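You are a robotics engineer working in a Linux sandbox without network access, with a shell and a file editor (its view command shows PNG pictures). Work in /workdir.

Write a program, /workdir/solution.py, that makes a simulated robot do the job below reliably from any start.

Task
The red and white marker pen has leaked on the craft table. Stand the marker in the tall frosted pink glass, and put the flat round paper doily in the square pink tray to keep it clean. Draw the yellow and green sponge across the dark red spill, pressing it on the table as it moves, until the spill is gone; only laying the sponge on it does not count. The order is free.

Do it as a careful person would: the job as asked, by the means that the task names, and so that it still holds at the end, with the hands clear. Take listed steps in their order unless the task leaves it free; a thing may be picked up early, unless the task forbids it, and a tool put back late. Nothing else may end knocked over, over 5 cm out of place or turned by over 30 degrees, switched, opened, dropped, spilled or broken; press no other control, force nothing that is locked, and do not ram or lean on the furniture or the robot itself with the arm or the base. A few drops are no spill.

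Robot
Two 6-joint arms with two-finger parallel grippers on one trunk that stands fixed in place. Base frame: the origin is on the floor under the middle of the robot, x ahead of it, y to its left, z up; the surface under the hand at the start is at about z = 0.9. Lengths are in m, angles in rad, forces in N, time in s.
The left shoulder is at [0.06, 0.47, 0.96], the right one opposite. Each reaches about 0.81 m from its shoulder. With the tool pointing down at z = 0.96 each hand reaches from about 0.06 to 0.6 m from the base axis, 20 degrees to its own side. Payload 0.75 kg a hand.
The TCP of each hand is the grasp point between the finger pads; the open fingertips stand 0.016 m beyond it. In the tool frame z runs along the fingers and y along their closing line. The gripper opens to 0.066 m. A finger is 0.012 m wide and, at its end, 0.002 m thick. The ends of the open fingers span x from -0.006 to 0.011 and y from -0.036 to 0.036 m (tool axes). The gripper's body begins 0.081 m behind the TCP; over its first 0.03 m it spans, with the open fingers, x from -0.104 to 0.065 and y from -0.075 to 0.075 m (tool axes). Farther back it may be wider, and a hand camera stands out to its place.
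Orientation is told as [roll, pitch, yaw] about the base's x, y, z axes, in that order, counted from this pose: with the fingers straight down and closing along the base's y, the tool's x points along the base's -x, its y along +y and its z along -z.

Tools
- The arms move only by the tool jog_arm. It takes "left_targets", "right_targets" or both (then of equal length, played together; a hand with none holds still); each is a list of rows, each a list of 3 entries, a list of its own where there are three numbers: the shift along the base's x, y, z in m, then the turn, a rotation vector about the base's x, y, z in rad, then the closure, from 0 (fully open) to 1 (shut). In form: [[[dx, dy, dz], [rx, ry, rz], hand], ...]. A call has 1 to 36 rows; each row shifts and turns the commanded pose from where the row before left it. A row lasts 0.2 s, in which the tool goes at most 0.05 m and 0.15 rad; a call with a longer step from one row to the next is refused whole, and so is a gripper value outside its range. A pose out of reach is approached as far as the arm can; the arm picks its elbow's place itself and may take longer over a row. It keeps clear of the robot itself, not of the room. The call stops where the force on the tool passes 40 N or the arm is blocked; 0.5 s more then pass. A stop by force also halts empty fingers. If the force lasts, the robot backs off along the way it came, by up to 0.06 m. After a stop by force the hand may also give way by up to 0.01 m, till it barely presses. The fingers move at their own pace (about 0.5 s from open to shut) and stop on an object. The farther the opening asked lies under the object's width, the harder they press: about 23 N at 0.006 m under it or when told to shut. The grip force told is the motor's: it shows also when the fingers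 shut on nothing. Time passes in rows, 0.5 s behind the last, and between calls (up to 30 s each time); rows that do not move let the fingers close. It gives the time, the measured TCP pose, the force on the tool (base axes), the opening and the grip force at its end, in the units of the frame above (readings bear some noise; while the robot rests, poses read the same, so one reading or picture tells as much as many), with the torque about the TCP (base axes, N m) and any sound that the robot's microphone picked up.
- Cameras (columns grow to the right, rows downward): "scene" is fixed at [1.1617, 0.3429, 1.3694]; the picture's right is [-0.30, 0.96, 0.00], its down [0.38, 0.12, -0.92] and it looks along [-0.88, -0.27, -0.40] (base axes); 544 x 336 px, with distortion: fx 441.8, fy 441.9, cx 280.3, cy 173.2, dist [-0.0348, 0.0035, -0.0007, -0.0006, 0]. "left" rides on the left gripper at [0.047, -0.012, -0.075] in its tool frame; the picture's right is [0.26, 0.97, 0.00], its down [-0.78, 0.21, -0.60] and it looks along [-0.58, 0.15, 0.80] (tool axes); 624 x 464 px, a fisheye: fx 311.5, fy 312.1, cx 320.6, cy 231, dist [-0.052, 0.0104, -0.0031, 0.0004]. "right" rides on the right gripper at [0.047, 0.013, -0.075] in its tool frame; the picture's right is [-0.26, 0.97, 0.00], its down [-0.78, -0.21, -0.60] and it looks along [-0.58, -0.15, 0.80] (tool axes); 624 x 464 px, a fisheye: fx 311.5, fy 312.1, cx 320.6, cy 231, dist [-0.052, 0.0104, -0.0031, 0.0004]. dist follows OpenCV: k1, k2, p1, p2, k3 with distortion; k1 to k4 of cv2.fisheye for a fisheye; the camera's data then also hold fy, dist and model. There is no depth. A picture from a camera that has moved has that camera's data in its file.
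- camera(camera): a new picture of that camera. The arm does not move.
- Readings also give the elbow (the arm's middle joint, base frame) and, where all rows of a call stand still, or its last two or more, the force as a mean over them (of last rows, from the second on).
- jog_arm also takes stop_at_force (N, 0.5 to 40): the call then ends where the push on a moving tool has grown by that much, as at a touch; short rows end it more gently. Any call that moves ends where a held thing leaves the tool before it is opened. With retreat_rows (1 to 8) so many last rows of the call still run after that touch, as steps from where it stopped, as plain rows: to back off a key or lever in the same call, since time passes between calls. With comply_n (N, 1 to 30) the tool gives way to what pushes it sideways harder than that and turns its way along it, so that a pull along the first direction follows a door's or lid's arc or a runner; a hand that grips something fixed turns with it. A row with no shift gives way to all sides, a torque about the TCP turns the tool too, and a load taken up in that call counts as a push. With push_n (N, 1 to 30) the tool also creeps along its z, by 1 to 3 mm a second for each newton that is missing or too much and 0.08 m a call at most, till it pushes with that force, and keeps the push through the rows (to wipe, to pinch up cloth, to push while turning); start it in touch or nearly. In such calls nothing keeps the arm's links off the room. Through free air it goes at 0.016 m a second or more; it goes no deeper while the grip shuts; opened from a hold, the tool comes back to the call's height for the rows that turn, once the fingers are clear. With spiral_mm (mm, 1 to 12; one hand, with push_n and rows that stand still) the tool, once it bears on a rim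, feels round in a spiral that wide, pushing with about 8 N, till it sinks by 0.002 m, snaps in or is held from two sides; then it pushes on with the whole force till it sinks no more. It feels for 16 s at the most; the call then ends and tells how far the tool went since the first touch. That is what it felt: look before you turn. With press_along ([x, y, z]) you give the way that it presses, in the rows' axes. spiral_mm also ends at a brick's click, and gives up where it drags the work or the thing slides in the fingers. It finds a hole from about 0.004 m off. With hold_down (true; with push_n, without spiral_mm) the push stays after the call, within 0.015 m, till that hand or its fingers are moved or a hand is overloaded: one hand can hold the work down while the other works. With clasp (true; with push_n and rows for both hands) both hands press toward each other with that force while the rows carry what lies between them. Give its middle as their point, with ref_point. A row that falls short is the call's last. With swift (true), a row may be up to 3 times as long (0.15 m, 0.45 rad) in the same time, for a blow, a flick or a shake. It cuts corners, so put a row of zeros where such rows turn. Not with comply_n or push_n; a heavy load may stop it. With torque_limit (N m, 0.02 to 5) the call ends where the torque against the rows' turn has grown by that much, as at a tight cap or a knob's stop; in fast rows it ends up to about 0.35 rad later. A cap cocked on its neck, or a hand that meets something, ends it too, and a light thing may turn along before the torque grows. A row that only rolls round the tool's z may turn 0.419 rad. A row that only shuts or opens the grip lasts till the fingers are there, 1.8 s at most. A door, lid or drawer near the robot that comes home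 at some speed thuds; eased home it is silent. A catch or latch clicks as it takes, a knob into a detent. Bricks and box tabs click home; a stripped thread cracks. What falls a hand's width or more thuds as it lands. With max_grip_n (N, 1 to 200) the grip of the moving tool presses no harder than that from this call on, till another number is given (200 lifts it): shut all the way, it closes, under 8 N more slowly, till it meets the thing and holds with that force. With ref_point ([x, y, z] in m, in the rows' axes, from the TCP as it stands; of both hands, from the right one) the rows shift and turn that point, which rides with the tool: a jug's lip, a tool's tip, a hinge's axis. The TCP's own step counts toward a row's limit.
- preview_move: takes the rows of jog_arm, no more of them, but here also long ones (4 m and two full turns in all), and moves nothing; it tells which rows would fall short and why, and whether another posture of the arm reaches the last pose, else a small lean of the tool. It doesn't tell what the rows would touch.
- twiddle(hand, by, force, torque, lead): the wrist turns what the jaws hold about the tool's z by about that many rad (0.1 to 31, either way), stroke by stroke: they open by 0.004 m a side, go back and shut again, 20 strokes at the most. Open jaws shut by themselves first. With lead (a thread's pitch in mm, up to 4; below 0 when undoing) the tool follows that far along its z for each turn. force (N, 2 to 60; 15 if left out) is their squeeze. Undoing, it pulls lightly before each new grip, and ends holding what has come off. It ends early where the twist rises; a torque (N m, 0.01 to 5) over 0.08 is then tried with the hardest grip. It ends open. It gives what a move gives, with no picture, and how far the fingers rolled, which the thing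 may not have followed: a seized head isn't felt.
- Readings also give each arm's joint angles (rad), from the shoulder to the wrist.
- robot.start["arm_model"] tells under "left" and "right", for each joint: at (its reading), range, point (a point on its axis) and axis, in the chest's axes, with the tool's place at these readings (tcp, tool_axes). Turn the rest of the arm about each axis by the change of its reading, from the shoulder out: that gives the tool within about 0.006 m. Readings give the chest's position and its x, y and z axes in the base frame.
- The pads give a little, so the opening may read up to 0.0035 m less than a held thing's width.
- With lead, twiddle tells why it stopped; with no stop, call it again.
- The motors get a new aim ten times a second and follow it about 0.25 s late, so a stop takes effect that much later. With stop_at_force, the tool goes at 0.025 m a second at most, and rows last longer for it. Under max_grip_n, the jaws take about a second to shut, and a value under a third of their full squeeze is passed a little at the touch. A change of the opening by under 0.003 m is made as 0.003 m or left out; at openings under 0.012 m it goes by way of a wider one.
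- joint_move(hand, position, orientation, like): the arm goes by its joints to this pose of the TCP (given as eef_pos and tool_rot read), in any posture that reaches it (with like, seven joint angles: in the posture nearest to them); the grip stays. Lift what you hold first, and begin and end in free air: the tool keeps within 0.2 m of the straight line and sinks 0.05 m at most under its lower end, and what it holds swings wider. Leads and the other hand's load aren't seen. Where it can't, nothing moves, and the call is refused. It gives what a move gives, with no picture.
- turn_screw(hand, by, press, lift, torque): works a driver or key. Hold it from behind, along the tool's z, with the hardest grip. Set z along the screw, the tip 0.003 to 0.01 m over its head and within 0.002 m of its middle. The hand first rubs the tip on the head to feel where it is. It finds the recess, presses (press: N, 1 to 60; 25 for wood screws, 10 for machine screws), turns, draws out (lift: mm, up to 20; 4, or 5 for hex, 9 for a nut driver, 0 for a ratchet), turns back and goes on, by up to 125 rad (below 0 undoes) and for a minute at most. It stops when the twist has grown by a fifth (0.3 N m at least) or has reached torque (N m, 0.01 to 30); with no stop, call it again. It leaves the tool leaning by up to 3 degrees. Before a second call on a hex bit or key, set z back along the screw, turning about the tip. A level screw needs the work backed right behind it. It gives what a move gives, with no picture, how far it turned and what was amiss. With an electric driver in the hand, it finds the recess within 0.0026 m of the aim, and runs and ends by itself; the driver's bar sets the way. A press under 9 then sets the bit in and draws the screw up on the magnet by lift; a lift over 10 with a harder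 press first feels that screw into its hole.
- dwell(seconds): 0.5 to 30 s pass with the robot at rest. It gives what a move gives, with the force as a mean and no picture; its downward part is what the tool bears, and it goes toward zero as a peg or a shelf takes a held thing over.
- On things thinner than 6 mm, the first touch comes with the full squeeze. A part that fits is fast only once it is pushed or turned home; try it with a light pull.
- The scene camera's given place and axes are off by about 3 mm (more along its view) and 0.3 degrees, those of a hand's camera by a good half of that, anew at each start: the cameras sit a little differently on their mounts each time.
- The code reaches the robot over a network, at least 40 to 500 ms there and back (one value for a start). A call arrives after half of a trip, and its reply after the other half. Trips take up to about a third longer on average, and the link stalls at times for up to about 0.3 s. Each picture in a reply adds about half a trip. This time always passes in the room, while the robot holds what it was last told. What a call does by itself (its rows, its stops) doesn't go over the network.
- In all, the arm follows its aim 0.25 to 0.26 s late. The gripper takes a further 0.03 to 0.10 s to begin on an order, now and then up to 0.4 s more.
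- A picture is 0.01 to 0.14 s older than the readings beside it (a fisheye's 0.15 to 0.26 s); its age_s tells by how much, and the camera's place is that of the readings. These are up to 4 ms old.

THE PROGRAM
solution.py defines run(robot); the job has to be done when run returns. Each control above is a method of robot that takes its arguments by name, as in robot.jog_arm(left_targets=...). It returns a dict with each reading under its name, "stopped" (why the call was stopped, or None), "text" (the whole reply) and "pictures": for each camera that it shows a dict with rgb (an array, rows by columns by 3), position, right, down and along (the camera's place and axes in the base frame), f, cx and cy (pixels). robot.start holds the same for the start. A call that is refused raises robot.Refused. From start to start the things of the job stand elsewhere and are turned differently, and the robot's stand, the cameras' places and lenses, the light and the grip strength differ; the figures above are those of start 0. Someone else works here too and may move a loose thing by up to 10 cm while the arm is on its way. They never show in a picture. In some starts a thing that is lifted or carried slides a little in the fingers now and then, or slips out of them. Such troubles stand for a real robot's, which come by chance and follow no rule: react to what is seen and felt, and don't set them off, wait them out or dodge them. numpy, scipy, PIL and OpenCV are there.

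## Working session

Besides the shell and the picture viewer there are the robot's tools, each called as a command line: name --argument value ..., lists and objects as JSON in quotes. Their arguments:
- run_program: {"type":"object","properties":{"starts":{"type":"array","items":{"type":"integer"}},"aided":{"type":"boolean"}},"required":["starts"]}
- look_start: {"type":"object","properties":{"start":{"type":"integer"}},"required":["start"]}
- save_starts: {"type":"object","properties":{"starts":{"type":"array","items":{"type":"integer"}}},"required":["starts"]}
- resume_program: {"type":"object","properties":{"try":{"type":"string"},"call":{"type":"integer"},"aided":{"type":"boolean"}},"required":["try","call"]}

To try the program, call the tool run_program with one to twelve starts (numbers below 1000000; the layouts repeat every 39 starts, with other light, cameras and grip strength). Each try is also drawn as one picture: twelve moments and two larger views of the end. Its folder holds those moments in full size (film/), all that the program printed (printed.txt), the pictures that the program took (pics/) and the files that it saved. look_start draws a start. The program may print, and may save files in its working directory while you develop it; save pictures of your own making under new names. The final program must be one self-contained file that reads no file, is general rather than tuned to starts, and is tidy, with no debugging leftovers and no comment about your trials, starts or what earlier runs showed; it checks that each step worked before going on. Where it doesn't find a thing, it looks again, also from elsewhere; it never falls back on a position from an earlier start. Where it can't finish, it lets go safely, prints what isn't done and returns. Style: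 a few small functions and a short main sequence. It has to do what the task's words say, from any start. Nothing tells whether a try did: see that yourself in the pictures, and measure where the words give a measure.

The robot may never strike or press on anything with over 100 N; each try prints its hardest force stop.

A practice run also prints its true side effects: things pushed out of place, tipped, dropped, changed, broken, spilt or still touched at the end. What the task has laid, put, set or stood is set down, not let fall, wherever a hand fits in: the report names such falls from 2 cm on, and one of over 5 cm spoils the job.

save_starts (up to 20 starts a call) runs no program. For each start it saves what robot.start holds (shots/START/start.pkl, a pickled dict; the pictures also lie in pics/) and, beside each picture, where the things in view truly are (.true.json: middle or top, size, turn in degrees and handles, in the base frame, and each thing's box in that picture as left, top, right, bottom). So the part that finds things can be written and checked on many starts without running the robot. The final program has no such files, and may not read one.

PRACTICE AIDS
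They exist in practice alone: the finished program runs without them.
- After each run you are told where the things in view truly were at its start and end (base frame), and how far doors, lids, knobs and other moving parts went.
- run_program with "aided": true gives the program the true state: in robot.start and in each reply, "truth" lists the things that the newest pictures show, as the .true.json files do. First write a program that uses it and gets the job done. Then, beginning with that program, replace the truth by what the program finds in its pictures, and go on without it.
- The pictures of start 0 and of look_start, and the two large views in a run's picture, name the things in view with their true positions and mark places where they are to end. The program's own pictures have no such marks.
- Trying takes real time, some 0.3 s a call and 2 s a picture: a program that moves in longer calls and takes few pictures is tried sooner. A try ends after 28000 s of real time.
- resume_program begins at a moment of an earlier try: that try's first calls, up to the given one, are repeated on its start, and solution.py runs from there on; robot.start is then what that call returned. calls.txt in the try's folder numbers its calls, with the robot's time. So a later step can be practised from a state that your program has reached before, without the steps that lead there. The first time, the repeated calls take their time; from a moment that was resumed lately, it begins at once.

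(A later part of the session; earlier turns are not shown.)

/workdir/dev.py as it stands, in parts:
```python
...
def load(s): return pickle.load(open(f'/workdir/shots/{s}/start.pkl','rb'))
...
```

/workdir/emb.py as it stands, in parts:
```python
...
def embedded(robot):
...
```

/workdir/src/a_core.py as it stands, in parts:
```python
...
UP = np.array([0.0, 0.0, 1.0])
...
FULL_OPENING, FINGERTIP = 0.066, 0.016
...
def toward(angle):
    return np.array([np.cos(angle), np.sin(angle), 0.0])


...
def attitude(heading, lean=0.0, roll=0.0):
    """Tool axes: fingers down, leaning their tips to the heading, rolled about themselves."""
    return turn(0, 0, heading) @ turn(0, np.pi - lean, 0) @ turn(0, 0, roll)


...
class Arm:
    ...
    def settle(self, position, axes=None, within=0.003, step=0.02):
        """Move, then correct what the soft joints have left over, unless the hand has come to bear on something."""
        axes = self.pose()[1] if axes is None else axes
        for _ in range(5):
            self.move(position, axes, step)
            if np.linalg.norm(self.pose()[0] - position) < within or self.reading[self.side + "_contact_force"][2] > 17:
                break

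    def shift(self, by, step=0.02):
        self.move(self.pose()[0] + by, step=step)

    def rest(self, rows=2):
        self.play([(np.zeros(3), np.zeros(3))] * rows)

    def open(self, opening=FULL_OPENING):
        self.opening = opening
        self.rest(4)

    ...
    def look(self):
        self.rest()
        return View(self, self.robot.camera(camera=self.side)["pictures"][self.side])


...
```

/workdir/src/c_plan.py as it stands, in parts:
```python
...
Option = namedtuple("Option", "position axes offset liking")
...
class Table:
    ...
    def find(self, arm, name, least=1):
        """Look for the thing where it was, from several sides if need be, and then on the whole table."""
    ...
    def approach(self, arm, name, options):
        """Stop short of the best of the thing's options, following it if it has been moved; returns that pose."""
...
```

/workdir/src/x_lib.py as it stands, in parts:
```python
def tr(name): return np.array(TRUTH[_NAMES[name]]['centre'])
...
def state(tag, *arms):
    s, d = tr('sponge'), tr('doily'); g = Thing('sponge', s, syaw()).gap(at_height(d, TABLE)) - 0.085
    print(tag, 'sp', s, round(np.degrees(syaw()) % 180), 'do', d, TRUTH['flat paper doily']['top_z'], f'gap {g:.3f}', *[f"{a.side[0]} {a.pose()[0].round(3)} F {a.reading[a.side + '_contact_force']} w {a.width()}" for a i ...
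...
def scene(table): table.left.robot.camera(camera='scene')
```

```bash
cd /workdir && cat src/d_steps.py
```

```text
# ---------------------------------------------------------------- picking up and setting down

OPENINGS = {"marker": 0.045, "tray": 0.035}  # before and after the grip


def marker_grips(marker, behind=0.0):
    """Grips so far behind the marker's middle, leaning toward either end."""
    for end, askew, lean in itertools.product((0, 1), (0, -0.12, 0.12, -0.25, 0.25), np.arange(0.15, 0.9, 0.1)):
        axes = attitude(marker.yaw + end * np.pi + askew, lean)
        position = marker.place - behind * toward(marker.yaw + end * np.pi) - axes @ (0.003, 0, FINGERTIP - 0.008)
        position[2] = TABLE + 0.003 - (axes @ (0.011, 0, FINGERTIP))[2]
        yield Option(position, axes, -0.06 * axes[:, 2], -0.05 * end - 1.2 * abs(askew) - 0.4 * abs(lean - 0.45))


def tray_grips(tray, doily):
    """Pinches on a wall, best on the doily's side: lifted there, the tray does not drag the doily along."""
    for side, along, lean in itertools.product(range(4), (-1, 1), (0.0, 0.15, 0.3, 0.45)):
        out = tray.yaw + side * np.pi / 2
        axes = attitude(out + along * np.pi / 2, lean)
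        position = tray.place + 0.096 * toward(out) + 0.008 * UP - axes @ (0.011, 0, FINGERTIP)
        facing = toward(out) @ toward(bearing(doily.place - tray.place))
        yield Option(position, axes, 0.07 * UP, min(facing, 0.6) - 0.2 * lean)


def pick(table, arm, name, grips):
    """Close the fingers on a thing, by the best of its grips."""
    table.find(arm, name)
    arm.open(OPENINGS[name])
    position, axes = table.approach(arm, name, grips)
    arm.settle(position + 0.025 * UP, axes, within=0.002)
    arm.settle(position, axes, step=0.01)
    thing, (half_length, half_width, height, _) = table.things[name], SIZES[name]
    table.homes.setdefault(name, thing)
    spine = line(half_width - half_length, half_length - half_width, 11)[:, None] * toward(thing.yaw)
    arm.take(name, thing.place + height / 2 * UP + spine, min(half_width, 0.03))


def set_down(table, arm, goal):
    position, axes = carried(*arm.source, table.things[arm.held], goal)
    if arm.held == "tray":
        arm.settle(arm.source[0] + 0.014 * UP, within=0.004, step=0.01)
    else:
        table.travel(arm, position + 0.03 * UP, axes, lowest=0.96)
    arm.settle(position + 0.014 * UP, axes, within=0.004, step=0.015)
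    arm.settle(position, axes, step=0.01)
    table.let_go(arm, OPENINGS[arm.held])
    arm.shift(0.07 * UP)
    arm.open()


def move_thing(table, name, goal):
    """Set a thing at another place, with the arm that does it best."""
    def grips(arm, thing):
        options = marker_grips(thing) if name == "marker" else tray_grips(thing, table.things["doily"])
        return [grip for grip in options if ease(arm.side, *carried(grip.position, grip.axes, thing, goal)) > 0]

    arm = max(table.arms, key=lambda each: table.rate(each, grips(each, table.things[name]), name)[0])
    pick(table, arm, name, lambda thing: grips(arm, thing))
    set_down(table, arm, goal)
    if not table.find(arm, name).is_near(goal, 0.03, 0.35):
        raise Failed(f"the {name} did not stay where it was set")


def tray_home(table):
    """Put the tray back where it was, if it has been handled."""
    if "tray" in table.homes and not table.find(table.left, "tray").is_near(table.homes["tray"], 0.03, 0.35):
        move_thing(table, "tray", table.homes["tray"])


# ---------------------------------------------------------------- the marker

PEN_HALF, PEN_GRIP = 0.0675, 0.054  # from the pen's middle to its ends, and to where it is gripped
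GLASS_TOP, GLASS_FLOOR = TABLE + 0.115, TABLE + 0.009

# A held pen in the tool's axes: its free end, and the way from the fingers to that end.
Pen = namedtuple("Pen", "tip way")


def end_grips(marker):
    return marker_grips(marker, PEN_GRIP)


def pen_in_hand(table, arm):
    """See by its red ends and pale barrel how the pen sits in the fingers, in which it may have swung or slid."""
    view, marker, (start, first), (position, axes) = arm.look(), table.things["marker"], arm.source, arm.pose()
    capward = -np.sign(marker.local(start)[0])
    pivot = first.T @ (marker.place + 0.009 * UP - PEN_GRIP * capward * toward(marker.yaw) - start) * (1, 0, 1)
    swings, slides = np.mgrid[-0.4:1.3:0.01, -0.014:0.02:0.001].reshape(2, -1, 1)
    ways = Rotation.from_rotvec(swings * (0, 1, 0)).apply(first.T @ toward(bearing(np.cross(first[:, 1], UP))))
    middles, faces = pivot + (PEN_GRIP + slides) * ways, np.cross((0, 1, 0), ways)
    faces *= np.sign(faces @ (view.mount[0] - pivot))[:, None]

    # Marks along the side that faces the camera and past its end, then one on the gripped end and one beside it.
    marks = np.arange(-0.0665, 0.085, 0.002)
    parts = [marks > PEN_HALF, (capward * marks > 0.024) | (capward * marks < -0.059), True]
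    rosy, pale = np.r_[np.select(parts, (-0.5, 1, -0.25)), 4, -4], np.r_[np.select(parts, (-0.2, 0, 0.25)), 0, 0]
    along, across = np.r_[marks, -PEN_HALF, -PEN_HALF], np.r_[np.full(len(marks), 0.007), -0.006, -0.012]
    points = middles[:, None] + along[:, None] * ways[:, None] + across[:, None] * faces[:, None]
    seen = {kind: 2 * view.sample(share, position + points @ axes.T) - 1 for kind, share in colours(view.rgb).items()}
    fits = (seen["rosy"] @ rosy + np.minimum(seen["frosted"], -seen["rosy"]) @ pale) / np.abs([rosy, pale]).sum()
    best = np.argmax(fits - 0.15 * swings[:, 0] ** 2)
    pen = Pen(middles[best] + PEN_HALF * ways[best], ways[best])
    dev("pen", round(fits[best], 2), swings[best].round(2), slides[best].round(3), "mid", position + axes @ middles[best], (axes @ pen.way).round(2), dev_truth("marker"))
    if fits[best] < 0.45 or not arm.holding():
        raise Failed("the marker is not seen in the hand")
    arm.load = [(*(pen.tip - back * pen.way), 0.012) for back in line(0.007, 0.128, 11)]
    return pen


def upright(heading, pen):
    """Tool axes at which the held pen points straight down."""
    return attitude(heading, np.arctan2(pen.way[2], -pen.way[0]) - np.pi / 2)


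def insertions(glass, pen):
    """Poses with the pen in the glass; on the way in, the glass shows in the gap between the fingers."""
    for heading in np.arange(0, 2 * np.pi, 0.2):
        axes = upright(heading, pen)
        position = at_height(glass.place, GLASS_FLOOR + 0.006) - axes @ pen.tip
        offset = 0.125 * UP + 0.04 * axes[:, 1] - 0.04 * toward(heading)
        yield Option(position, axes, offset, min(ease("right", position + offset, axes), 0.4))


def hang_over_glass(table, arm):
    """Bring the held pen upright over the glass; returns the pose at which it is in."""
    pen = pen_in_hand(table, arm)
    _, axes = table.approach(arm, "glass", lambda glass: insertions(glass, pen))
    heading, mouth = bearing(np.cross(axes[:, 1], UP)), at_height(table.things["glass"].place, GLASS_TOP + 0.015)
    for _ in range(4):
        aimed, axes = pen, upright(heading, pen)
        if ease(arm.side, mouth - axes @ pen.tip, axes) < -0.05:
            break
        arm.settle(mouth - axes @ pen.tip, axes, within=0.002)
        pen = pen_in_hand(table, arm)
        if np.linalg.norm(pen.tip - aimed.tip) < 0.004:
            return at_height(mouth, GLASS_FLOOR + 0.006) - axes @ pen.tip, axes
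        arm.shift(0.03 * UP)
    raise Failed("the marker does not hold still in the fingers")


def marker_stands(table, arm):
    """Whether the marker's red end shows just above the glass from two sides; from a third it may glare."""
    place, sightings = table.things["glass"].place, 0
    for view in table.looks(arm, place + 0.08 * UP):
        top = match("standing marker", [view], place - 0.015, place + 0.015)
        dev("top", top)
        sightings += top.fit > 0.3
        if sightings == 2:
            table.things["marker"] = Thing("standing marker", place)
            return True
    return False


def stand_marker(table):
    arm = table.right
    if table.things["glass"].gap(table.things["marker"].place) < 0.06 and marker_stands(table, arm):
        return
    if table.rate(arm, end_grips(table.things["marker"]), "marker")[0] < 0.25:
        handy = table.free_place("marker", lambda goal: table.rate(arm, end_grips(goal), "marker")[0] > 0.5)
        move_thing(table, "marker", handy)
    table.find(arm, "glass", least=2)
    pick(table, arm, "marker", end_grips)
    arm.shift(0.06 * UP)
    position, axes = hang_over_glass(table, arm)
    position[2] = max(position[2], GLASS_TOP + 0.018)
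    arm.settle(position + 0.06 * UP, axes, within=0.004)
    arm.settle(position, axes, within=0.004)
    table.let_go(arm, 0.04)
    arm.shift(-0.05 * axes[:, 2] + 0.03 * UP)
    arm.shift(0.06 * UP)
    arm.open()
    if not marker_stands(table, arm):
        raise Failed("the marker does not stand in the glass")


# ---------------------------------------------------------------- the sponge and the spill

FINGER_GAP = 0.026  # between the fingertips that press on the sponge
RUB = 0.04  # how far the sponge is to travel over each bit of ink


def waypoints(start, goal, pitch):
    count = int(np.linalg.norm(goal.place - start.place) / pitch) + 2
    places, yaws = np.linspace(start.place, goal.place, count), np.linspace(start.yaw, goal.yaw, count)
    return [Thing(start.name, place, yaw) for place, yaw in zip(places, yaws)]


def on_doily(table, sponge):
    return sponge.gap(table.things["doily"].place) < DOILY_RADIUS + 0.005


def sponge_presses(table, arm, sponge, goal):
    """Poses from which two fingertips draw the sponge to the goal; pressed behind its middle, it does not roll."""
    spot = sponge.place - 0.025 * toward(bearing(goal.place - sponge.place))
    way = waypoints(sponge, goal, 0.03)
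    wanted_free = toward(bearing(table.things["doily"].place - spot)) * on_doily(table, sponge)  # for the other hand
    for other in table.others("sponge"):
        gaps = [other.gap(pose.footprint()).min() for pose in way]
        if min(gaps) < min(gaps[0] - 0.001, 0.012):
            return
    for heading, lean in itertools.product(sponge.yaw + np.arange(24) * np.pi / 12, (0.15, 0.3, 0.45, 0.6, 0.75)):
        axes = attitude(heading, lean)
        tips = spot + np.outer((-1, 1), (FINGER_GAP / 2 + 0.002) * axes[:, 1])
        if sponge.gap(tips).max() < -0.003 and tips[:, 0].min() > table.edge + 0.008:
            position = spot + 0.0255 * UP - axes @ (0.009, 0, FINGERTIP)
            poses = [carried(position, axes, sponge, pose) for pose in way]
            slack = ease(arm.side, *poses[-1])
            if slack > 0.05 and table.room(arm, poses, "sponge") > 0.008:
                crowding = np.max((bulk(arm, position, axes)[0] - spot) @ wanted_free)
                yield Option(position, axes, 0.05 * UP, min(slack, 0.25) - 0.3 * lean - 4 * crowding)


def drawing_arm(table, sponge, goal):
    """The arm that can best draw the sponge straight to the goal, if either can."""
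    worths = [table.rate(arm, sponge_presses(table, arm, sponge, goal), "sponge")[0] for arm in table.arms]
    return table.arms[np.argmax(worths)] if max(worths) > -np.inf else None


def doily_holds(table, arm):
    """Poses with the fingertips on the doily, on the side away from the sponge and well clear of the other hand."""
    doily, other = table.things["doily"], table.other_arm(arm)
    inward = bearing(table.things["sponge"].place - doily.place)
    theirs, their_radii = bulk(other, *other.pose())
    for aside, askew, lean in itertools.product((0, -0.7, 0.7), line(-1.6, 1.6, 9), (0.3, 0.45, 0.6, 0.75)):
        axes = attitude(inward + askew, lean)
        position = doily.place - 0.05 * toward(inward + aside) - axes @ (0.011, 0, FINGERTIP)
        middles, radii = bulk(arm, position, axes)
        gap = np.min(np.linalg.norm(middles[:, None] - theirs, axis=2) - radii[:, None] - their_radii)
        if gap > 0.03:
            yield Option(position, axes, -0.06 * axes[:, 2], 5 * min(gap, 0.1) - 0.3 * lean - 0.1 * abs(aside))


def hold_doily(table, arm):
    position, axes, offset, _ = table.best(arm, doily_holds(table, arm))
    arm.move(at_height(position + 2 * offset, 1.1), axes)
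    arm.move(position + offset, axes)
    arm.press(position, axes)


def stroke(table, arm, goal):
    """Press the sponge on the table and draw it to the goal; returns the poses that it was seen to go between."""
    arm.open()
    position, axes = table.approach(arm, "sponge", lambda sponge: sponge_presses(table, arm, sponge, goal))
    sponge = table.things["sponge"]
    table.homes.setdefault("sponge", sponge)
    arm.open(FINGER_GAP)
    arm.settle(position + 0.025 * UP, axes, within=0.002)
    arm.settle(position, axes, within=0.002, step=0.008)
    hands = [arm]
    if on_doily(table, sponge):
        hands.append(table.other_arm(arm))
        hold_doily(table, hands[1])
    for pose in waypoints(sponge, goal, 0.025)[1:]:
        arm.move(*carried(position, axes, sponge, pose), step=0.012)
        dev("drag", pose.place[:2].round(3), dev_truth("sponge"))
    for hand in hands:
        hand.shift(0.06 * UP)
        hand.open()
    table.things["sponge"] = goal
    return sponge, table.find(arm, "sponge")


def draw_sponge(table, goal):
    """Draw the sponge to the goal, straight or round a corner."""
    for _ in range(5):
        sponge = table.things["sponge"]
        if sponge.is_near(goal, 0.015, 0.3):
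            return
        aside = toward(bearing(goal.place - sponge.place) + np.pi / 2)
        corners = [Thing("sponge", (sponge.place + goal.place) / 2 + distance * sign * aside, goal.yaw)
                   for distance in (0.03, 0.06, 0.09, 0.13) for sign in (1, -1)]
        for stop in (goal, *(corner for corner in corners if corner.place[0] > table.edge + 0.05)):
            arm = drawing_arm(table, sponge, stop)
            if arm and (stop is goal or drawing_arm(table, stop, goal)):
                stroke(table, arm, stop)
                break
        else:
            raise Failed("there is no way to draw the sponge along")
    raise Failed("the sponge does not follow the fingers")


def sponge_home(table):
    """Draw the sponge back to where it was, but not over the table's edge."""
    if "sponge" in table.homes:
        home = table.homes["sponge"]
        table.find(table.nearer_arm(table.things["sponge"].place), "sponge")
        inward = np.clip(table.edge + 0.01 - home.footprint()[:, 0].min(), 0, 0.02)
        draw_sponge(table, Thing("sponge", home.place + (inward, 0, 0), home.yaw))


def rubbing(start, goal, points):
    """How far the sponge travels over each of these points on a stroke."""
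    covered = [pose.gap(points) < -0.007 for pose in waypoints(start, goal, 0.01)]
    return np.mean(covered, axis=0) * np.linalg.norm(goal.place - start.place)


def best_stroke(table, ink, wanted):
    """The arm and the goal of the stroke that gives the ink most of the rubbing it wants, and can be undone."""
    sponge = table.things["sponge"]
    yaw = table.homes.get("sponge", sponge).yaw
    places = grid(ink.min(axis=0) - 0.06, ink.max(axis=0) + 0.06, 0.015).reshape(-1, 3)
    goals = [Thing("sponge", place, yaw) for place in places if place[0] > table.edge + 0.05]

    def worth(goal):
        gain = np.minimum(rubbing(sponge, goal, ink), wanted).sum() / wanted.sum()
        return gain - 0.3 * np.linalg.norm(goal.place - sponge.place) if gain else -1

    for goal in sorted(goals, key=worth, reverse=True):
        arm = drawing_arm(table, sponge, goal)
        if arm and drawing_arm(table, goal, sponge):
            return arm, goal
    raise Failed("there is no way to draw the sponge to the spill")


def stains(table):
    """The points round the spill's place that show ink, looked at from two sides."""
    low, high = table.spill.min(axis=0), table.spill.max(axis=0)
    views = list(itertools.islice(table.looks(table.nearer_arm(low + high), (low + high) / 2), 2))
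    spots = ink_spots(views, low - 0.05, high + 0.05, table.others("glass", "doily"))
    dev("stains", [(len(s), s.mean(axis=0)[:2].round(3).tolist()) for s in spots])
    return np.concatenate([np.zeros((0, 3)), *spots])


def wipe_spill(table):
    """Draw the sponge to and fro until it has passed over all the ink, take it away, and look."""
    table.find(table.nearer_arm(table.things["sponge"].place), "sponge")
    ink = stains(table)[::3]
    wanted = np.full(len(ink), RUB)
    for _ in range(8):
        if np.any(wanted > RUB / 2):
            wanted = np.maximum(wanted - rubbing(*stroke(table, *best_stroke(table, ink, wanted)), ink), 0)
    sponge_home(table)
    if len(stains(table)):
        raise Failed("some of the spill is left")


def tidy_up(table):
    tray_home(table)
    sponge_home(table)
```

```bash
cd /workdir && cat src/e_doily.py src/x_main.py src/z_log.py src/x_lib.py; cat mk.sh sq.sh pk.py
```

```text
# ---------------------------------------------------------------- the doily

INSIDE_EDGE = 0.042  # how far from the table's edge the doily's middle is to lie for the pinch


def sideways(heading, pitch):
    """Tool axes with the fingers one above the other, pointing to the heading and down by the pitch."""
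    return attitude(heading, np.pi / 2 - pitch, np.pi / 2)


def edge_pinches(place, edge):
    """Pinches on the part of a doily at this place that hangs over the table's edge."""
    for heading in line(-0.5, 0.5, 11):
        axes = sideways(heading, 0.25)
        tips = place - toward(heading) * (place[0] - edge + 0.012 + 0.01 * abs(heading)) / np.cos(heading)
        position, offset = tips - FINGERTIP * axes[:, 2], -0.055 * toward(heading)
        if min(ease("left", position + step, axes) for step in (offset, 0.1 * UP)) > 0.1:
            yield Option(position, axes, offset, -0.3 * abs(heading))


def doily_route(table):
    """Points on a way from the doily to the table's edge: one that needs little cleared away, and is short."""
    doily, home = table.things["doily"], table.homes.get("tray", table.things["tray"])

    def worth(way):
        gaps = {name: thing.gap(way).min() - DOILY_RADIUS for name, thing in table.things.items()}
        return (min(gaps["glass"], gaps["marker"], 0.03), min(home.gap(way[-1]) - DOILY_RADIUS, 0.015),
                int(gaps["sponge"] > 0.012) + int(gaps["tray"] > 0.012), -np.linalg.norm(way[-1] - way[0]))

    ends = [np.array([table.edge + INSIDE_EDGE, y, TABLE]) for y in np.arange(-0.15, 0.3, 0.01)]
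    return max((np.linspace(doily.place, end, 12) for end in ends if any(edge_pinches(end, table.edge))), key=worth)


def doily_presses(doily, goal):
    """Poses with the fingertips on the doily's middle, from which they can slide it to the goal."""
    radial = bearing((doily.place + goal) / 2 - shoulder("left"))
    for askew, lean in itertools.product((0, -0.5, 0.5), (0.0, 0.15, 0.3, 0.45, 0.6)):
        axes = attitude(radial + askew, lean)
        position = doily.place - axes @ (0.011, 0, FINGERTIP)
        if ease("left", position + goal - doily.place, axes) > 0.1:
            yield Option(position, axes, -0.06 * axes[:, 2], -0.3 * lean - 0.1 * abs(askew))


def slide_doily(table, goal):
    arm, planned = table.left, table.things["doily"]
    position, axes = table.approach(arm, "doily", lambda doily: doily_presses(doily, goal))
    doily = table.things["doily"]
    if doily.is_near(planned, 0.02, 1):
        arm.press(position, axes)
        for _ in range(2):
            arm.shift(at_height(position + goal - doily.place - arm.pose()[0], 0), step=0.012)
        arm.shift(0.07 * UP)
        arm.open()
        table.things["doily"] = Thing("doily", goal)


def clear_of(route, thing, margin):
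    return thing.gap(route).min() > DOILY_RADIUS + margin


def doily_to_edge(table):
    """Clear a way and slide the doily along it, until it hangs over the table's edge."""
    for _ in range(8):
        doily = table.find(table.left, "doily")
        if doily.place[0] < table.edge + INSIDE_EDGE + 0.012 and any(edge_pinches(doily.place, table.edge)):
            return
        tray, sponge = table.find(table.left, "tray"), table.things["sponge"]
        route = doily_route(table)
        dev("route", route[-1])
        if not clear_of(route, tray, 0.004):
            move_thing(table, "tray", table.free_place("tray", lambda goal: clear_of(route, goal, 0.015)))
        elif not clear_of(route, sponge, 0.004):
            draw_sponge(table, table.free_place("sponge", lambda goal: clear_of(route, goal, 0.025)
                                                and drawing_arm(table, sponge, goal)))
        else:
            slide_doily(table, route[-1])
    raise Failed("the doily could not be slid to the table's edge")


def pick_doily(table, arm):
    """Pinch the overhanging doily; returns how far its middle lies beyond the fingertips."""
    doily = table.find(arm, "doily")
    arm.open(0.045)
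    position, axes, offset, _ = table.best(arm, edge_pinches(doily.place, table.edge))
    table.travel(arm, position + offset + 0.05 * UP, axes)
    arm.settle(position + offset, axes, within=0.004)
    arm.settle(position, axes, step=0.012)
    ahead = np.linalg.norm((doily.place - position - FINGERTIP * axes[:, 2])[:2])
    disc = np.concatenate([ring(radius, count) for radius, count in ((0.08, 40), (0.055, 20), (0.03, 10))])
    arm.take("doily", position + (FINGERTIP + ahead) * axes[:, 2] + disc @ axes[:, ::2].T, 0.007)
    arm.shift(0.07 * UP - 0.3 * offset)
    return ahead


def layings(tray, ahead):
    """Poses at which the held doily slopes down onto the middle of the tray."""
    for askew in np.arange(0.15, 2.2, 0.15):
        heading = bearing(tray.place - shoulder("left")) + askew
        axes = sideways(heading, 0.7)
        position = tray.place - ahead * toward(heading) + 0.022 * UP - FINGERTIP * axes[:, 2]
        yield Option(position, axes, 0.13 * UP, -0.1 * abs(askew - 1.1))


def lay_doily(table, arm, ahead):
    position, axes = table.approach(arm, "tray", lambda tray: layings(tray, ahead))
    arm.settle(position + 0.07 * UP, axes, within=0.005)
    arm.settle(position, axes, step=0.01)
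    if not arm.holding():
        raise Failed("the doily has slipped out of the fingers")
    table.let_go(arm, 0.02)
    arm.shift(-0.045 * toward(bearing(axes[:, 2])) + 0.025 * UP, step=0.008)
    arm.shift(0.08 * UP)
    arm.open()


def doily_in_tray(table):
    """Whether the doily shows well inside the tray, from two sides."""
    views = list(itertools.islice(table.looks(table.left, table.things["tray"].place), 2))
    tray = table.refit("tray", views, 0.03)
    doily = match("laid doily", views, tray.place - 0.05, tray.place + 0.05)
    dev("laid", doily, dev_doily())
    if doily.fit < 0.26 or np.abs(tray.local(doily.place)).max() > 0.025:
        return False
    table.things.update(tray=tray, doily=Thing("doily", doily.place))
    return True


def put_doily(table):
    doily_to_edge(table)
    tray_home(table)
    lay_doily(table, table.left, pick_doily(table, table.left))
    if not doily_in_tray(table):
        raise Failed("the doily does not lie in the tray")


# ---------------------------------------------------------------- the job

def attempt(table, step, what, tries=4):
    """Do a step, clearing the hands and trying again when it fails; tells whether it is done."""
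    for _ in range(tries):
        try:
            step(table)
            return True
        except (Failed, table.left.robot.Refused) as trouble:
            print(f"Could not {what}: {trouble}")
        for _ in range(3):
            try:
                table.clear_hands()
                break
            except (Failed, table.left.robot.Refused) as trouble:
                print(f"Could not clear the hands: {trouble}")
    print(f"NOT DONE: {what}")
    return False


def run(robot):
    table = Table(robot)
    if attempt(table, Table.study, "find the things on the table", tries=2):
        attempt(table, stand_marker, "stand the marker in the glass")
        attempt(table, put_doily, "put the doily in the tray")
        attempt(table, wipe_spill, "wipe up the spill")
        attempt(table, tidy_up, "put the tray and the sponge back")
        attempt(table, Table.clear_hands, "take the hands away")


# ---- development logging (not part of the final program)
import pickle as _pk, time as _tm
np.set_printoptions(precision=4, suppress=True, linewidth=200)
LOG = []; TRUTH = {}; SPY = []
class Spy:
    def __init__(s, robot):
        s.r = robot; s.start = robot.start; s.Refused = robot.Refused; s.n = 0; s.arms = []; s.calls = open('moves.txt', 'w'); s.note(robot.start); SPY.append(s)
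    def note(s, r):
        for t in r.get('truth', []) or []:
            o = TRUTH.get(t['name'])
            if o and t['name'] in _NAMES.values() and np.linalg.norm(np.subtract(o['centre'], t['centre'])) > 0.008 and not any(_NAMES.get(a.held) == t['name'] for a in s.arms):
                print('   # MOVED', t['name'], o['centre'], t['centre'], o.get('yaw', ''), t.get('yaw', ''), file=s.calls)
            TRUTH[t['name']] = t
    def __getattr__(s, name):
        def call(**k):
            r = getattr(s.r, name)(**k); s.n += 1; s.note(r)
            if name == 'camera':
                pic = {a: b for a, b in r['pictures'][k['camera']].items() if a != 'rgb'}
                arm = [a for a in s.arms if a.side == k['camera']]
                LOG.append(dict(n=s.n, cam=k['camera'], pic=pic, truth=dict(TRUTH), reading={a: b for a, b in arm[0].reading.items() if a != 'pictures'} if arm else None,
                                errors=[a.errors.copy() for a in s.arms], load=list(arm[0].load) if arm else [], things={k: (t.name, t.place.copy(), t.yaw) for k, t in TABLES[0].things.items()}))
                _pk.dump(LOG, open('log.pkl', 'wb'))
                print(s.n, 'camera', k['camera'], file=s.calls, flush=True)
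            elif name == 'jog_arm':
                h = 'left' if 'left_targets' in k else 'right'
                a = [a for a in s.arms if a.side == h][0]; old = a.reading; a.reading = r; p, R = a.pose(); a.reading = old
                print(s.n, h[0], f"t={r['time_s']:.1f}", len(k[h + '_targets']), p, R[:, 2].round(2), 'F', r[h + '_contact_force'], 'w', r[h + '_grip_width'], r[h + '_finger_force'],
                      r['stopped'] or '', r.get('sound', ''), file=s.calls, flush=True)
            return r
        return call
_init = Arm.__init__
def _spy_init(self, robot, side):
    _init(self, robot, side)
    if isinstance(robot, Spy): robot.arms.append(self)
Arm.__init__ = _spy_init
TABLES = []
_tinit = Table.__init__
def _spy_tinit(self, robot): _tinit(self, robot); TABLES.append(self)
Table.__init__ = _spy_tinit
if 'run' in globals():
    _run = run
    def run(robot): _run(Spy(robot))
_NAMES = {'marker': 'marker pen', 'standing marker': 'marker pen', 'sponge': 'sponge', 'tray': 'doily tray', 'doily': 'flat paper doily', 'glass': 'frosted glass'}
def dev_truth(name):
    t = TRUTH.get(_NAMES.get(name))
    return '' if not t else f"true {t['centre']} {t.get('yaw', '')} {t.get('tilt', '')}"
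def dev_doily():
    d, t = TRUTH.get('flat paper doily'), TRUTH.get('doily tray')
    return '' if not d else f"{(np.array(d['centre']) - [*t['centre'][:2], 0.9]).round(3)} top {d['top_z']} open {d['lies_open']} z {[c[2] for c in d['own_corners']]}"
def dev(what, *a):
    if a and isinstance(a[0], Thing):
        t = a[0]; a = (t.name, *a[1:], f"fit {t.fit:.2f}", t.place[:2].round(3), f"{np.degrees(t.yaw):.0f}", dev_truth(t.name))
    print('   #', what, *a, file=SPY[0].calls if SPY else None, flush=True)

def tr(name): return np.array(TRUTH[_NAMES[name]]['centre'])
def syaw():
    c = np.array(TRUTH['sponge']['corners']); d = c[1] - c[0]; e = c[3] - c[0]
    return bearing(d if np.linalg.norm(d) > np.linalg.norm(e) else e)
def state(tag, *arms):
    s, d = tr('sponge'), tr('doily'); g = Thing('sponge', s, syaw()).gap(at_height(d, TABLE)) - 0.085
    print(tag, 'sp', s, round(np.degrees(syaw()) % 180), 'do', d, TRUTH['flat paper doily']['top_z'], f'gap {g:.3f}', *[f"{a.side[0]} {a.pose()[0].round(3)} F {a.reading[a.side + '_contact_force']} w {a.width()}" for a in arms])
def apart(a, pa, Aa, b, pb, Ab):
    m, r = bulk(a, pa, Aa); n, q = bulk(b, pb, Ab)
    return np.min(np.linalg.norm(m[:, None] - n, axis=2) - r[:, None] - q)
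def scene(table): table.left.robot.camera(camera='scene')
#!/bin/bash
cd /workdir; cat src/a_core.py src/b_find.py src/c_plan.py src/d_steps.py src/e_doily.py ${1:+src/y_emb.py src/x_lib.py} src/${1:-x_main}.py src/z_log.py > solution.py; python3 -c "import solution"
#!/bin/bash
# sq.sh run from to : compact log by call number
f=$(ls -d runs/$1 | tail -1)/moves.txt
grep -v "MOVED wooden\|MOVED pink tum" $f | awk -v a=$2 -v b=$3 '{ if ($1 ~ /^[0-9]+$/) n=$1; if (n>=a && n<=b) print }' | sed 's/; the commanded pose is now the measured one//; s/stopped in row//; s/ t=[0-9.]*//; s/  */ /g; s/\[ /[/g; s/, / /g' | grep -E "${4:-.}" | cut -c1-${5:-135}
"""pk.py run ncols scale n1 n2 ... : pictures by my call numbers"""
import sys,glob,cv2,pickle,os,numpy as np
from dev import sheet
ims=[];lab=[]
n=int(sys.argv[1]); sc=float(sys.argv[2])
for a in sys.argv[3:]:
    if 'start' in a:
        d=sorted(glob.glob(f'/workdir/runs/{a}'))[-1]; L=pickle.load(open(d+'/log.pkl','rb'))
        fs=sorted((f for f in glob.glob(d+'/pics/*.png') if not os.path.basename(f).startswith('000')),key=lambda f:int(os.path.basename(f).split('_')[0])); continue
    i=min(range(len(L)),key=lambda i:abs(L[i]['n']-int(a))); im=cv2.imread(fs[i])
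    im=cv2.copyMakeBorder(im,0,464-im.shape[0],0,624-im.shape[1],0)
    ims.append(cv2.resize(im,None,fx=sc,fy=sc,interpolation=cv2.INTER_AREA)); lab.append(f"{os.path.basename(d)[9:]}:{L[i]['n']}")
sheet(ims,n,'/workdir/pics/v.png',lab,rgb=False)
```

```bash
cd /workdir && ls runs | tail -30 | tr '\n' ' '; echo; cat src/y_emb.py | cut -c1-260; cat src/x_e9.py; cat src/x_e7.py; python3 - <<'E'
import json,glob
for s in (3,8,34,35,37,38,5,12):
    f=sorted(glob.glob(f'shots/{s}/pics/*scene*.true.json'))[0]
    T=json.load(open(f)); T=T if isinstance(T,list) else T.get('things',T)
    for t in T:
        if t['name'] in('sponge','flat paper doily'):
            print(s,{k:v for k,v in t.items() if k in('name','centre','top_z','size','corners')} if t['name']=='sponge' else (t['centre'],t['top_z']))
E
```

```text
019_start5 019_start7 020_start0 020_start22 020_start7 021_start0 021_start22 021_start5 021_start7 022_start42 022_start45 022_start57 022_start60 022_start67 022_start75 023_start3 023_start35 023_start38 023_start8 024_start3 024_start34 024_start38 025_start34 025_start38 026_start34 026_start38 027_start34 027_start38 028_start34 028_start38 


EMB = {(0.3433, -0.2397): ([[-0.01544, -0.00141, -0.00221, 0.00248, 0.0003, 0.00188, 0.00079, 0.00113, -0.00121, 0.00072, -1e-05, -0.00039], [0.00556, 0.00829, 0.00072, -0.06087, 0.06405, 0.022, 0.00037, 0.00071, -0.00056, 0.00119, -0.00052, -5e-05]], {'marker
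def embedded(robot):
    table = Table(robot); errors, things = EMB[min(EMB, key=lambda k: np.hypot(*np.subtract(k, robot.start["right_eef_pos"][:2])))]
    for arm, e in zip(table.arms, errors): arm.errors = np.array(e)
    table.things = {k: Thing(k, v[0], v[1]) for k, v in things.items()}
    d = table.things["doily"].place; table.edge = d[0] - 0.15
    g = grid(d + (0.02, -0.22, 0), d + (0.15, -0.1, 0), 0.004).reshape(-1, 3); c = d + (0.085, -0.16, 0)
    table.spill = table.clutter = g[np.hypot((g - c)[:, 0] / 0.055, (g - c)[:, 1] / 0.039) < 1]
    for arm in table.arms: arm.park()
    return table

def run(robot):
    table = embedded(robot); R = table.right
    doily = table.find(table.left, "doily"); sponge = table.find(R, "sponge"); state('start')
    pts = sponge.footprint(); pts = pts[sponge.gap(pts) < -0.006]; spot = pts[np.argmin(np.linalg.norm(pts - doily.place, axis=1))]
    u = toward(bearing(spot - doily.place))
    ops = [Option(spot - A @ (0.009, 0, FINGERTIP) + 0.032 * UP, A, 0.05 * UP, 2 * A[:, 2] @ -u) for h in np.arange(24) * np.pi / 12 for lean in (0.45, 0.6, 0.75) for A in [attitude(h, lean)]]
    p, A, o, _ = table.best(R, ops, "sponge"); print(A[:, 2], u, spot); table.travel(R, p + o, A); R.open(0.008); R.settle(p + 0.006 * UP, A, within=0.002)
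    try:
        for depth in (0.01, 0.016, 0.021, 0.025):
            R.settle(p - depth * UP, A, within=0.002, step=0.006); state(f'down {depth}', R); R.look()
            R.settle(p + 0.012 * UP, A, within=0.003, step=0.008); state('   up')
            if tr('sponge')[2] > 0.92: break
    except Failed as e: print(e)
    R.shift(0.05 * UP); R.open(); table.find(R, "sponge"); state('end')

def run(robot):
    table = embedded(robot); L, R = table.arms
    doily = table.find(L, "doily"); sponge = table.find(R, "sponge"); state('start')
    u = toward(bearing(doily.place - sponge.place))
    pts = sponge.footprint(); pts = pts[sponge.gap(pts) < -0.02]; spot = pts[np.argmax(np.linalg.norm(pts - doily.place, axis=1))] * 0.5 + 0.5 * sponge.place
    R.open(FINGER_GAP)
    ops = [Option(spot + 0.021 * UP - A @ (0.009, 0, FINGERTIP), A, 0.05 * UP, -4 * np.max((bulk(R, spot, A)[0] - spot) @ u) - 0.3 * lean) for h in np.arange(24) * np.pi / 12 for lean in (0.15, 0.3, 0.45) for A in [attitude(h, lean)]
           if sponge.gap(spot + np.outer((-1, 1), 0.015 * A[:, 1])).max() < -0.008]
    p, A, o, _ = table.best(R, ops, "sponge"); table.travel(R, p + o, A); R.settle(p + 0.025 * UP, A, within=0.002); R.settle(p, A, within=0.002, step=0.008); state('pinned', R)
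    L.open(0); at = doily.place
    ops = [Option(q, B, -0.06 * B[:, 2], -0.3 * lean + 5 * min(g, 0.06)) for h in np.arange(24) * np.pi / 12 for lean in (0.15, 0.3, 0.45, 0.6) for B in [attitude(h, lean)] for q in [at - B @ (0.011, 0, FINGERTIP)]
           for g in [apart(L, q, B, R, p, A)] if g > 0.015 and ease("left", q + 0.05 * u, B) > 0.1]
    q, B, o, _ = table.best(L, ops); L.move(at_height(q + 2 * o, 1.1), B); L.move(q + o, B); L.press(q, B); state('pressed', L, R)
    for k in range(4):
        L.move(q + 0.018 * (k + 1) * u - 0.02 * UP, B, step=0.008); state(f'pull{k}', L)
    scene(table)
    L.shift(0.06 * UP); R.shift(0.06 * UP); L.open(); R.open(); L.park(); table.find(R, "sponge"); state('end')
3 ([0.38, -0.001, 0.9], 0.905)
3 {'name': 'sponge', 'centre': [0.337, -0.089, 0.917], 'corners': [[0.309, -0.135, 0.929], [0.369, -0.132, 0.929], [0.365, -0.043, 0.918], [0.305, -0.045, 0.93]], 'top_z': 0.933}
8 ([0.43, 0.05, 0.9], 0.902)
8 {'name': 'sponge', 'centre': [0.348, -0.031, 0.916], 'corners': [[0.384, -0.07, 0.929], [0.398, -0.012, 0.917], [0.311, 0.008, 0.929], [0.297, -0.05, 0.929]], 'top_z': 0.932}
34 ([0.43, 0.0, 0.9], 0.903)
34 {'name': 'sponge', 'centre': [0.34, -0.059, 0.916], 'corners': [[0.353, -0.112, 0.929], [0.393, -0.067, 0.929], [0.327, -0.007, 0.929], [0.287, -0.051, 0.929]], 'top_z': 0.932}
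35 ([0.38, 0.05, 0.9], 0.902)
35 {'name': 'sponge', 'centre': [0.281, -0.027, 0.916], 'corners': [[0.296, -0.079, 0.929], [0.324, 0.006, 0.929], [0.267, 0.025, 0.929], [0.239, -0.06, 0.929]], 'top_z': 0.932}
37 ([0.38, 0.05, 0.9], 0.902)
37 {'name': 'sponge', 'centre': [0.31, -0.053, 0.916], 'corners': [[0.313, -0.107, 0.929], [0.358, -0.03, 0.929], [0.307, 0.001, 0.929], [0.261, -0.077, 0.929]], 'top_z': 0.932}
38 ([0.43, 0.05, 0.9], 0.903)
38 {'name': 'sponge', 'centre': [0.323, -0.006, 0.916], 'corners': [[0.292, -0.05, 0.929], [0.376, -0.018, 0.929], [0.355, 0.038, 0.929], [0.271, 0.006, 0.929]], 'top_z': 0.932}
5 ([0.38, 0.049, 0.9], 0.9)
5 {'name': 'sponge', 'centre': [0.293, -0.051, 0.916], 'corners': [[0.271, -0.1, 0.917], [0.347, -0.053, 0.903], [0.315, -0.002, 0.917], [0.239, -0.049, 0.929]], 'top_z': 0.932}
12 ([0.43, 0.05, 0.9], 0.9)
12 {'name': 'sponge', 'centre': [0.317, -0.021, 0.916], 'corners': [[0.288, -0.066, 0.917], [0.348, -0.066, 0.903], [0.346, 0.024, 0.903], [0.286, 0.023, 0.903]], 'top_z': 0.932}
```

```bash
cd /workdir && cat > src/x_e10.py <<'E'

def side_grips(sponge, depth=0.024, along=0.0):
    for end, lean in itertools.product((0, 1), (0.0, 0.15, 0.3, 0.45)):
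        axes = attitude(sponge.yaw + end * np.pi, lean)
        yield Option(sponge.place + along * toward(sponge.yaw) + (0.032 - depth) * UP - axes @ (0.003, 0, FINGERTIP), axes, 0.07 * UP, -0.3 * lean)

def run(robot):
    table = embedded(robot); L, R = table.arms
    doily = table.find(L, "doily"); sponge = table.find(R, "sponge"); state('start')
    top = tr('doily')[1] > 0.03   # 38: top pinch
    depth = 0.016 if top else 0.024
    p, A = table.approach(R, "sponge", lambda s: side_grips(s, depth))
    try:
        if top: R.open(0.044)
        R.settle(p + (depth + 0.008) * UP, A, within=0.0015); R.look()
        R.settle(p, A, within=0.003, step=0.008); state('down', R); R.look()
        R.open(0.012 if top else 0.035); state('shut', R); R.look()
        R.shift(0.02 * UP, step=0.008); state('up2', R)
        R.shift(0.03 * UP, step=0.008); state('up5', R); scene(table); R.look()
        R.rest(10); state('wait', R)
        R.settle(p + 0.004 * UP, A, step=0.01); state('back', R)
    except Failed as e: print(e)
    R.open(); R.shift(0.07 * UP); state('open', R); table.find(R, "sponge"); state('end')
E
./mk.sh x_e10
```

```text
(no output)
```

run_program --starts '[34,38]' --aided true

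```text
start 34: the program ran to its end; ended at 42 s after 31 calls; force stops 0; side effects: none; picture: runs/029_start34/film.png
truly, at the start (base frame, m): marker pen middle [0.394, -0.342, 0.909], turned 31.0 degrees; pink tumbler top [0.485, -0.51, 0.909], turned -46.0 degrees; flat paper doily middle [0.43, 0.0, 0.9], its own corners [[0.479, 0.069, 0.9], [0.361, 0.049, 0.9], [0.381, -0.07, 0.902], [0.5, -0.049, 0.9]], 100% lying open; doily tray middle [0.54, 0.19, 0.911], turned -92.0 degrees; sponge middle [0.34, -0.059, 0.916]; frosted glass middle [0.485, -0.51, 0.958], turned -46.0 degrees; hanging ribbon middle [0.632, -0.507, 0.921], its own corners [[0.53, -0.442, 0.9], [0.554, -0.412, 0.9], [0.582, -0.547, 0.9], [0.545, -0.538, 0.9]], 54% lying open
truly, at the end (base frame, m): marker pen middle [0.394, -0.342, 0.909], turned 31.0 degrees; pink tumbler top [0.485, -0.51, 0.909], turned -46.0 degrees; flat paper doily middle [0.434, -0.005, 0.9], its own corners [[0.486, 0.062, 0.9], [0.367, 0.048, 0.9], [0.381, -0.071, 0.902], [0.5, -0.057, 0.9]], 100% lying open; doily tray middle [0.54, 0.19, 0.911], turned -92.0 degrees; sponge middle [0.341, -0.06, 0.916]
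start sp [ 0.34  -0.059  0.916] 137 do [0.43 0.   0.9 ] 0.903 gap -0.011
down sp [ 0.339 -0.06   0.916] 137 do [ 0.43  -0.002  0.9  ] 0.902 gap -0.011 r [ 0.346 -0.063  0.922] F [-12.1, -17.6, -2.9] w 0.0661
the right arm stopped: stopped in row 2 (right hand): the held thing left the tool; the commanded pose is now the measured one
open sp [ 0.341 -0.06   0.916] 136 do [ 0.434 -0.005  0.9  ] 0.903 gap -0.011 r [ 0.346 -0.063  0.976] F [-0.8, -1.7, -8.7] w 0.0661
end sp [ 0.341 -0.06   0.916] 136 do [ 0.434 -0.005  0.9  ] 0.903 gap -0.011

start 38: the program ran to its end; ended at 48 s after 40 calls; force stops 0; side effects: none; picture: runs/029_start38/film.png
truly, at the start (base frame, m): marker pen middle [0.433, -0.238, 0.909], turned 143.0 degrees; pink tumbler top [0.546, -0.304, 0.909], turned -143.0 degrees; flat paper doily middle [0.43, 0.05, 0.9], its own corners [[0.479, 0.119, 0.9], [0.361, 0.099, 0.9], [0.381, -0.02, 0.901], [0.5, 0.001, 0.9]], 100% lying open; doily tray middle [0.492, 0.306, 0.911], turned -129.0 degrees; sponge middle [0.323, -0.006, 0.916]; frosted glass middle [0.546, -0.304, 0.958], turned -143.0 degrees
truly, at the end (base frame, m): marker pen middle [0.433, -0.238, 0.909], turned 143.0 degrees; pink tumbler top [0.546, -0.304, 0.909], turned -143.0 degrees; flat paper doily middle [0.427, 0.058, 0.9], its own corners [[0.475, 0.128, 0.9], [0.357, 0.107, 0.9], [0.379, -0.012, 0.902], [0.497, 0.01, 0.9]], 100% lying open; doily tray middle [0.492, 0.306, 0.911], turned -129.0 degrees; sponge middle [0.321, 0.001, 0.916]; frosted glass middle [0.546, -0.304, 0.958], turned -143.0 degrees
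start sp [ 0.323 -0.006  0.916] 21 do [0.43 0.05 0.9 ] 0.903 gap -0.010
down sp [ 0.324 -0.007  0.915] 21 do [0.43 0.05 0.9 ] 0.903 gap -0.011 r [ 0.321 -0.002  0.934] F [-4.2, -6.2, 10.4] w 0.044
shut sp [ 0.324 -0.006  0.915] 21 do [0.43  0.051 0.901] 0.904 gap -0.011 r [ 0.322 -0.003  0.934] F [-4.9, -11.2, 9.8] w 0.0137
the right arm stopped: stopped in row 3 (right hand): the held thing left the tool; the commanded pose is now the measured one
open sp [0.321 0.001 0.916] 21 do [0.427 0.058 0.9  ] 0.903 gap -0.011 r [ 0.321 -0.005  0.997] F [0.0, -3.4, -7.9] w 0.0659
end sp [0.321 0.001 0.916] 21 do [0.427 0.058 0.9  ] 0.903 gap -0.011
```

```bash
cd /workdir && ./sq.sh 029_start34 18 31; ./sq.sh 029_start38 22 36; python3 pk.py 2 0.8 029_start34 22 26 029_start38 27 30
```

```text
18 r 2 [0.3448 -0.0621 0.955 ] [-0. -0. -1.] F [13.3 19.8 2.4] w 0.0661 0.1 
19 camera right
20 r 4 [0.3457 -0.0627 0.9348] [0.01 0.01 -1. ] F [7.7 12.7 4.9] w 0.0661 0.0 
21 r 2 [0.3463 -0.0626 0.9309] [0.01 0.02 -1. ] F [-2.3 -1.2 1.5] w 0.0661 0.0 
22 r 1 [0.3456 -0.0633 0.9218] [-0.01 -0. -1. ] F [-12.1 -17.6 -2.9] w 0.0661 0.0 
23 r 2 [0.3456 -0.0632 0.9215] [-0.01 -0. -1. ] F [-10.6 -17.3 -3.6] w 0.0661 0.1 
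24 camera right
 # MOVED flat paper doily [0.43 -0.002 0.9] [0.409 0.008 0.9] 
25 r 4 [0.3457 -0.0632 0.9221] [-0.01 -0.01 -1. ] F [0.5 1.2 0.9] w 0.0346 9.3 2 (right hand): the held thing left the tool 
 # MOVED flat paper doily [0.409 0.008 0.9] [0.43 -0.002 0.9] 
26 r 4 [0.3457 -0.0631 0.9222] [-0.01 -0. -1. ] F [-3.2 -4.0 -1.3] w 0.0661 0.1 
27 r 4 [0.346 -0.0628 0.9757] [-0.02 -0.03 -1. ] F [-0.8 -1.7 -8.7] w 0.0661 0.0 
28 r 3 [0.3369 -0.0762 1.1052] [0. 0. -1.] F [-15.4 -20.5 -14.7] w 0.0661 0.1 
29 r 14 [0.3317 -0.0787 1.0941] [0.02 0.05 -1. ] F [13.8 20.6 10.3] w 0.0661 0.1 
30 r 2 [0.3316 -0.0788 1.0942] [0.02 0.05 -1. ] F [13.4 18.8 9.3] w 0.0661 0.0 
31 camera right
 # fit sponge 1 0.13 fit 0.71 [0.344 -0.06 ] -44 true [0.341 -0.06 0.916] 
22 r 1 [0.321 -0.0036 0.9577] [0.28 0.11 -0.95] F [-3.3 -11.0 -6.7] w 0.044 0.1 
23 r 2 [0.3209 -0.0032 0.9582] [0.28 0.11 -0.95] F [-3.0 -9.3 -6.1] w 0.044 0.1 
24 camera right
25 r 4 [0.3211 -0.0001 0.9483] [0.29 0.13 -0.95] F [2.3 4.1 6.3] w 0.044 0.4 
26 r 3 [0.3213 -0.0013 0.9403] [0.29 0.12 -0.95] F [-1.2 -1.2 9.1] w 0.044 0.4 
27 r 2 [0.3209 -0.0015 0.9353] [0.28 0.11 -0.95] F [-4.1 -9.9 8.4] w 0.044 0.4 
28 r 1 [0.3212 -0.0023 0.9342] [0.28 0.11 -0.95] F [-4.2 -6.2 10.4] w 0.044 0.4 
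29 r 2 [0.3213 -0.0023 0.9341] [0.28 0.11 -0.95] F [-3.5 -4.7 10.1] w 0.044 0.5 
30 camera right
31 r 4 [0.3215 -0.0033 0.9341] [0.28 0.11 -0.95] F [-4.9 -11.2 9.8] w 0.0137 8.0 
32 r 2 [0.3217 -0.0029 0.9342] [0.28 0.11 -0.95] F [-5.0 -11.4 10.4] w 0.0137 8.0 
33 camera right
34 r 3 [0.3207 -0.0055 0.9419] [0.26 0.08 -0.96] F [3.0 3.8 3.3] w 0.0104 0.0 3 (right hand): the held thing left the tool 
 # MOVED flat paper doily [0.43 0.05 0.9] [0.429 0.058 0.905] 
 # MOVED sponge [0.323 -0.006 0.916] [0.319 0.009 0.922] 
35 r 4 [0.3228 -0.0073 0.9427] [0.27 0.08 -0.96] F [-3.4 -11.5 -1.7] w 0.0655 0.0 
 # MOVED sponge [0.319 0.009 0.922] [0.321 0.001 0.916] 
36 r 4 [0.3214 -0.0052 0.9966] [0.25 0.06 -0.97] F [0.0 -3.4 -7.9] w 0.0659 0.1 
```

View /workdir/pics/v.png

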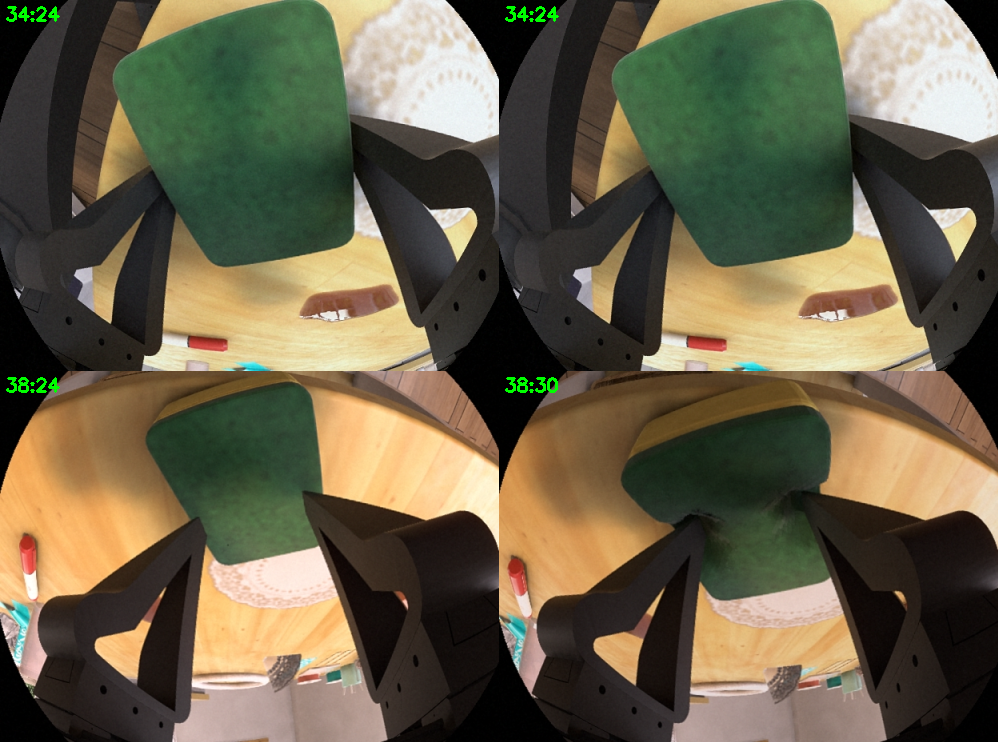

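```bash
cd /workdir && cat > src/x_e10.py <<'E'

def side_grips(sponge, depth=0.024, along=0.0):
    for end, lean in itertools.product((0, 1), (0.0, 0.15, 0.3, 0.45)):
        axes = attitude(sponge.yaw + end * np.pi, lean)
        yield Option(sponge.place + along * toward(sponge.yaw) + (0.032 - depth) * UP - axes @ (0.003, 0, FINGERTIP), axes, 0.07 * UP, -0.3 * lean)

def quiet(f, *a, **k):
    try: f(*a, **k)
    except Failed as e: print('   !', str(e)[:80])

def run(robot):
    table = embedded(robot); L, R = table.arms
    doily = table.find(L, "doily"); sponge = table.find(R, "sponge"); state('start')
    depth = 0.024
    p, A = table.approach(R, "sponge", lambda s: side_grips(s, depth))
    R.settle(p + (depth + 0.008) * UP, A, within=0.0015); R.look()
    R.settle(p, A, within=0.003, step=0.008); state('down', R)
    quiet(R.open, 0.045); R.look(); state('shut', R)
    quiet(R.shift, 0.02 * UP, step=0.008); state('up2', R)
    quiet(R.shift, 0.03 * UP, step=0.008); state('up5', R); scene(table); R.look()
    quiet(R.shift, 0.05 * UP, step=0.008); state('up10', R); scene(table)
    quiet(R.rest, 15); state('wait', R)
    quiet(R.settle, p + 0.004 * UP, A, step=0.01); state('back', R)
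    R.open(); R.shift(0.07 * UP); state('open', R); table.find(R, "sponge"); state('end')
E
./mk.sh x_e10
```

```text
(no output)
```

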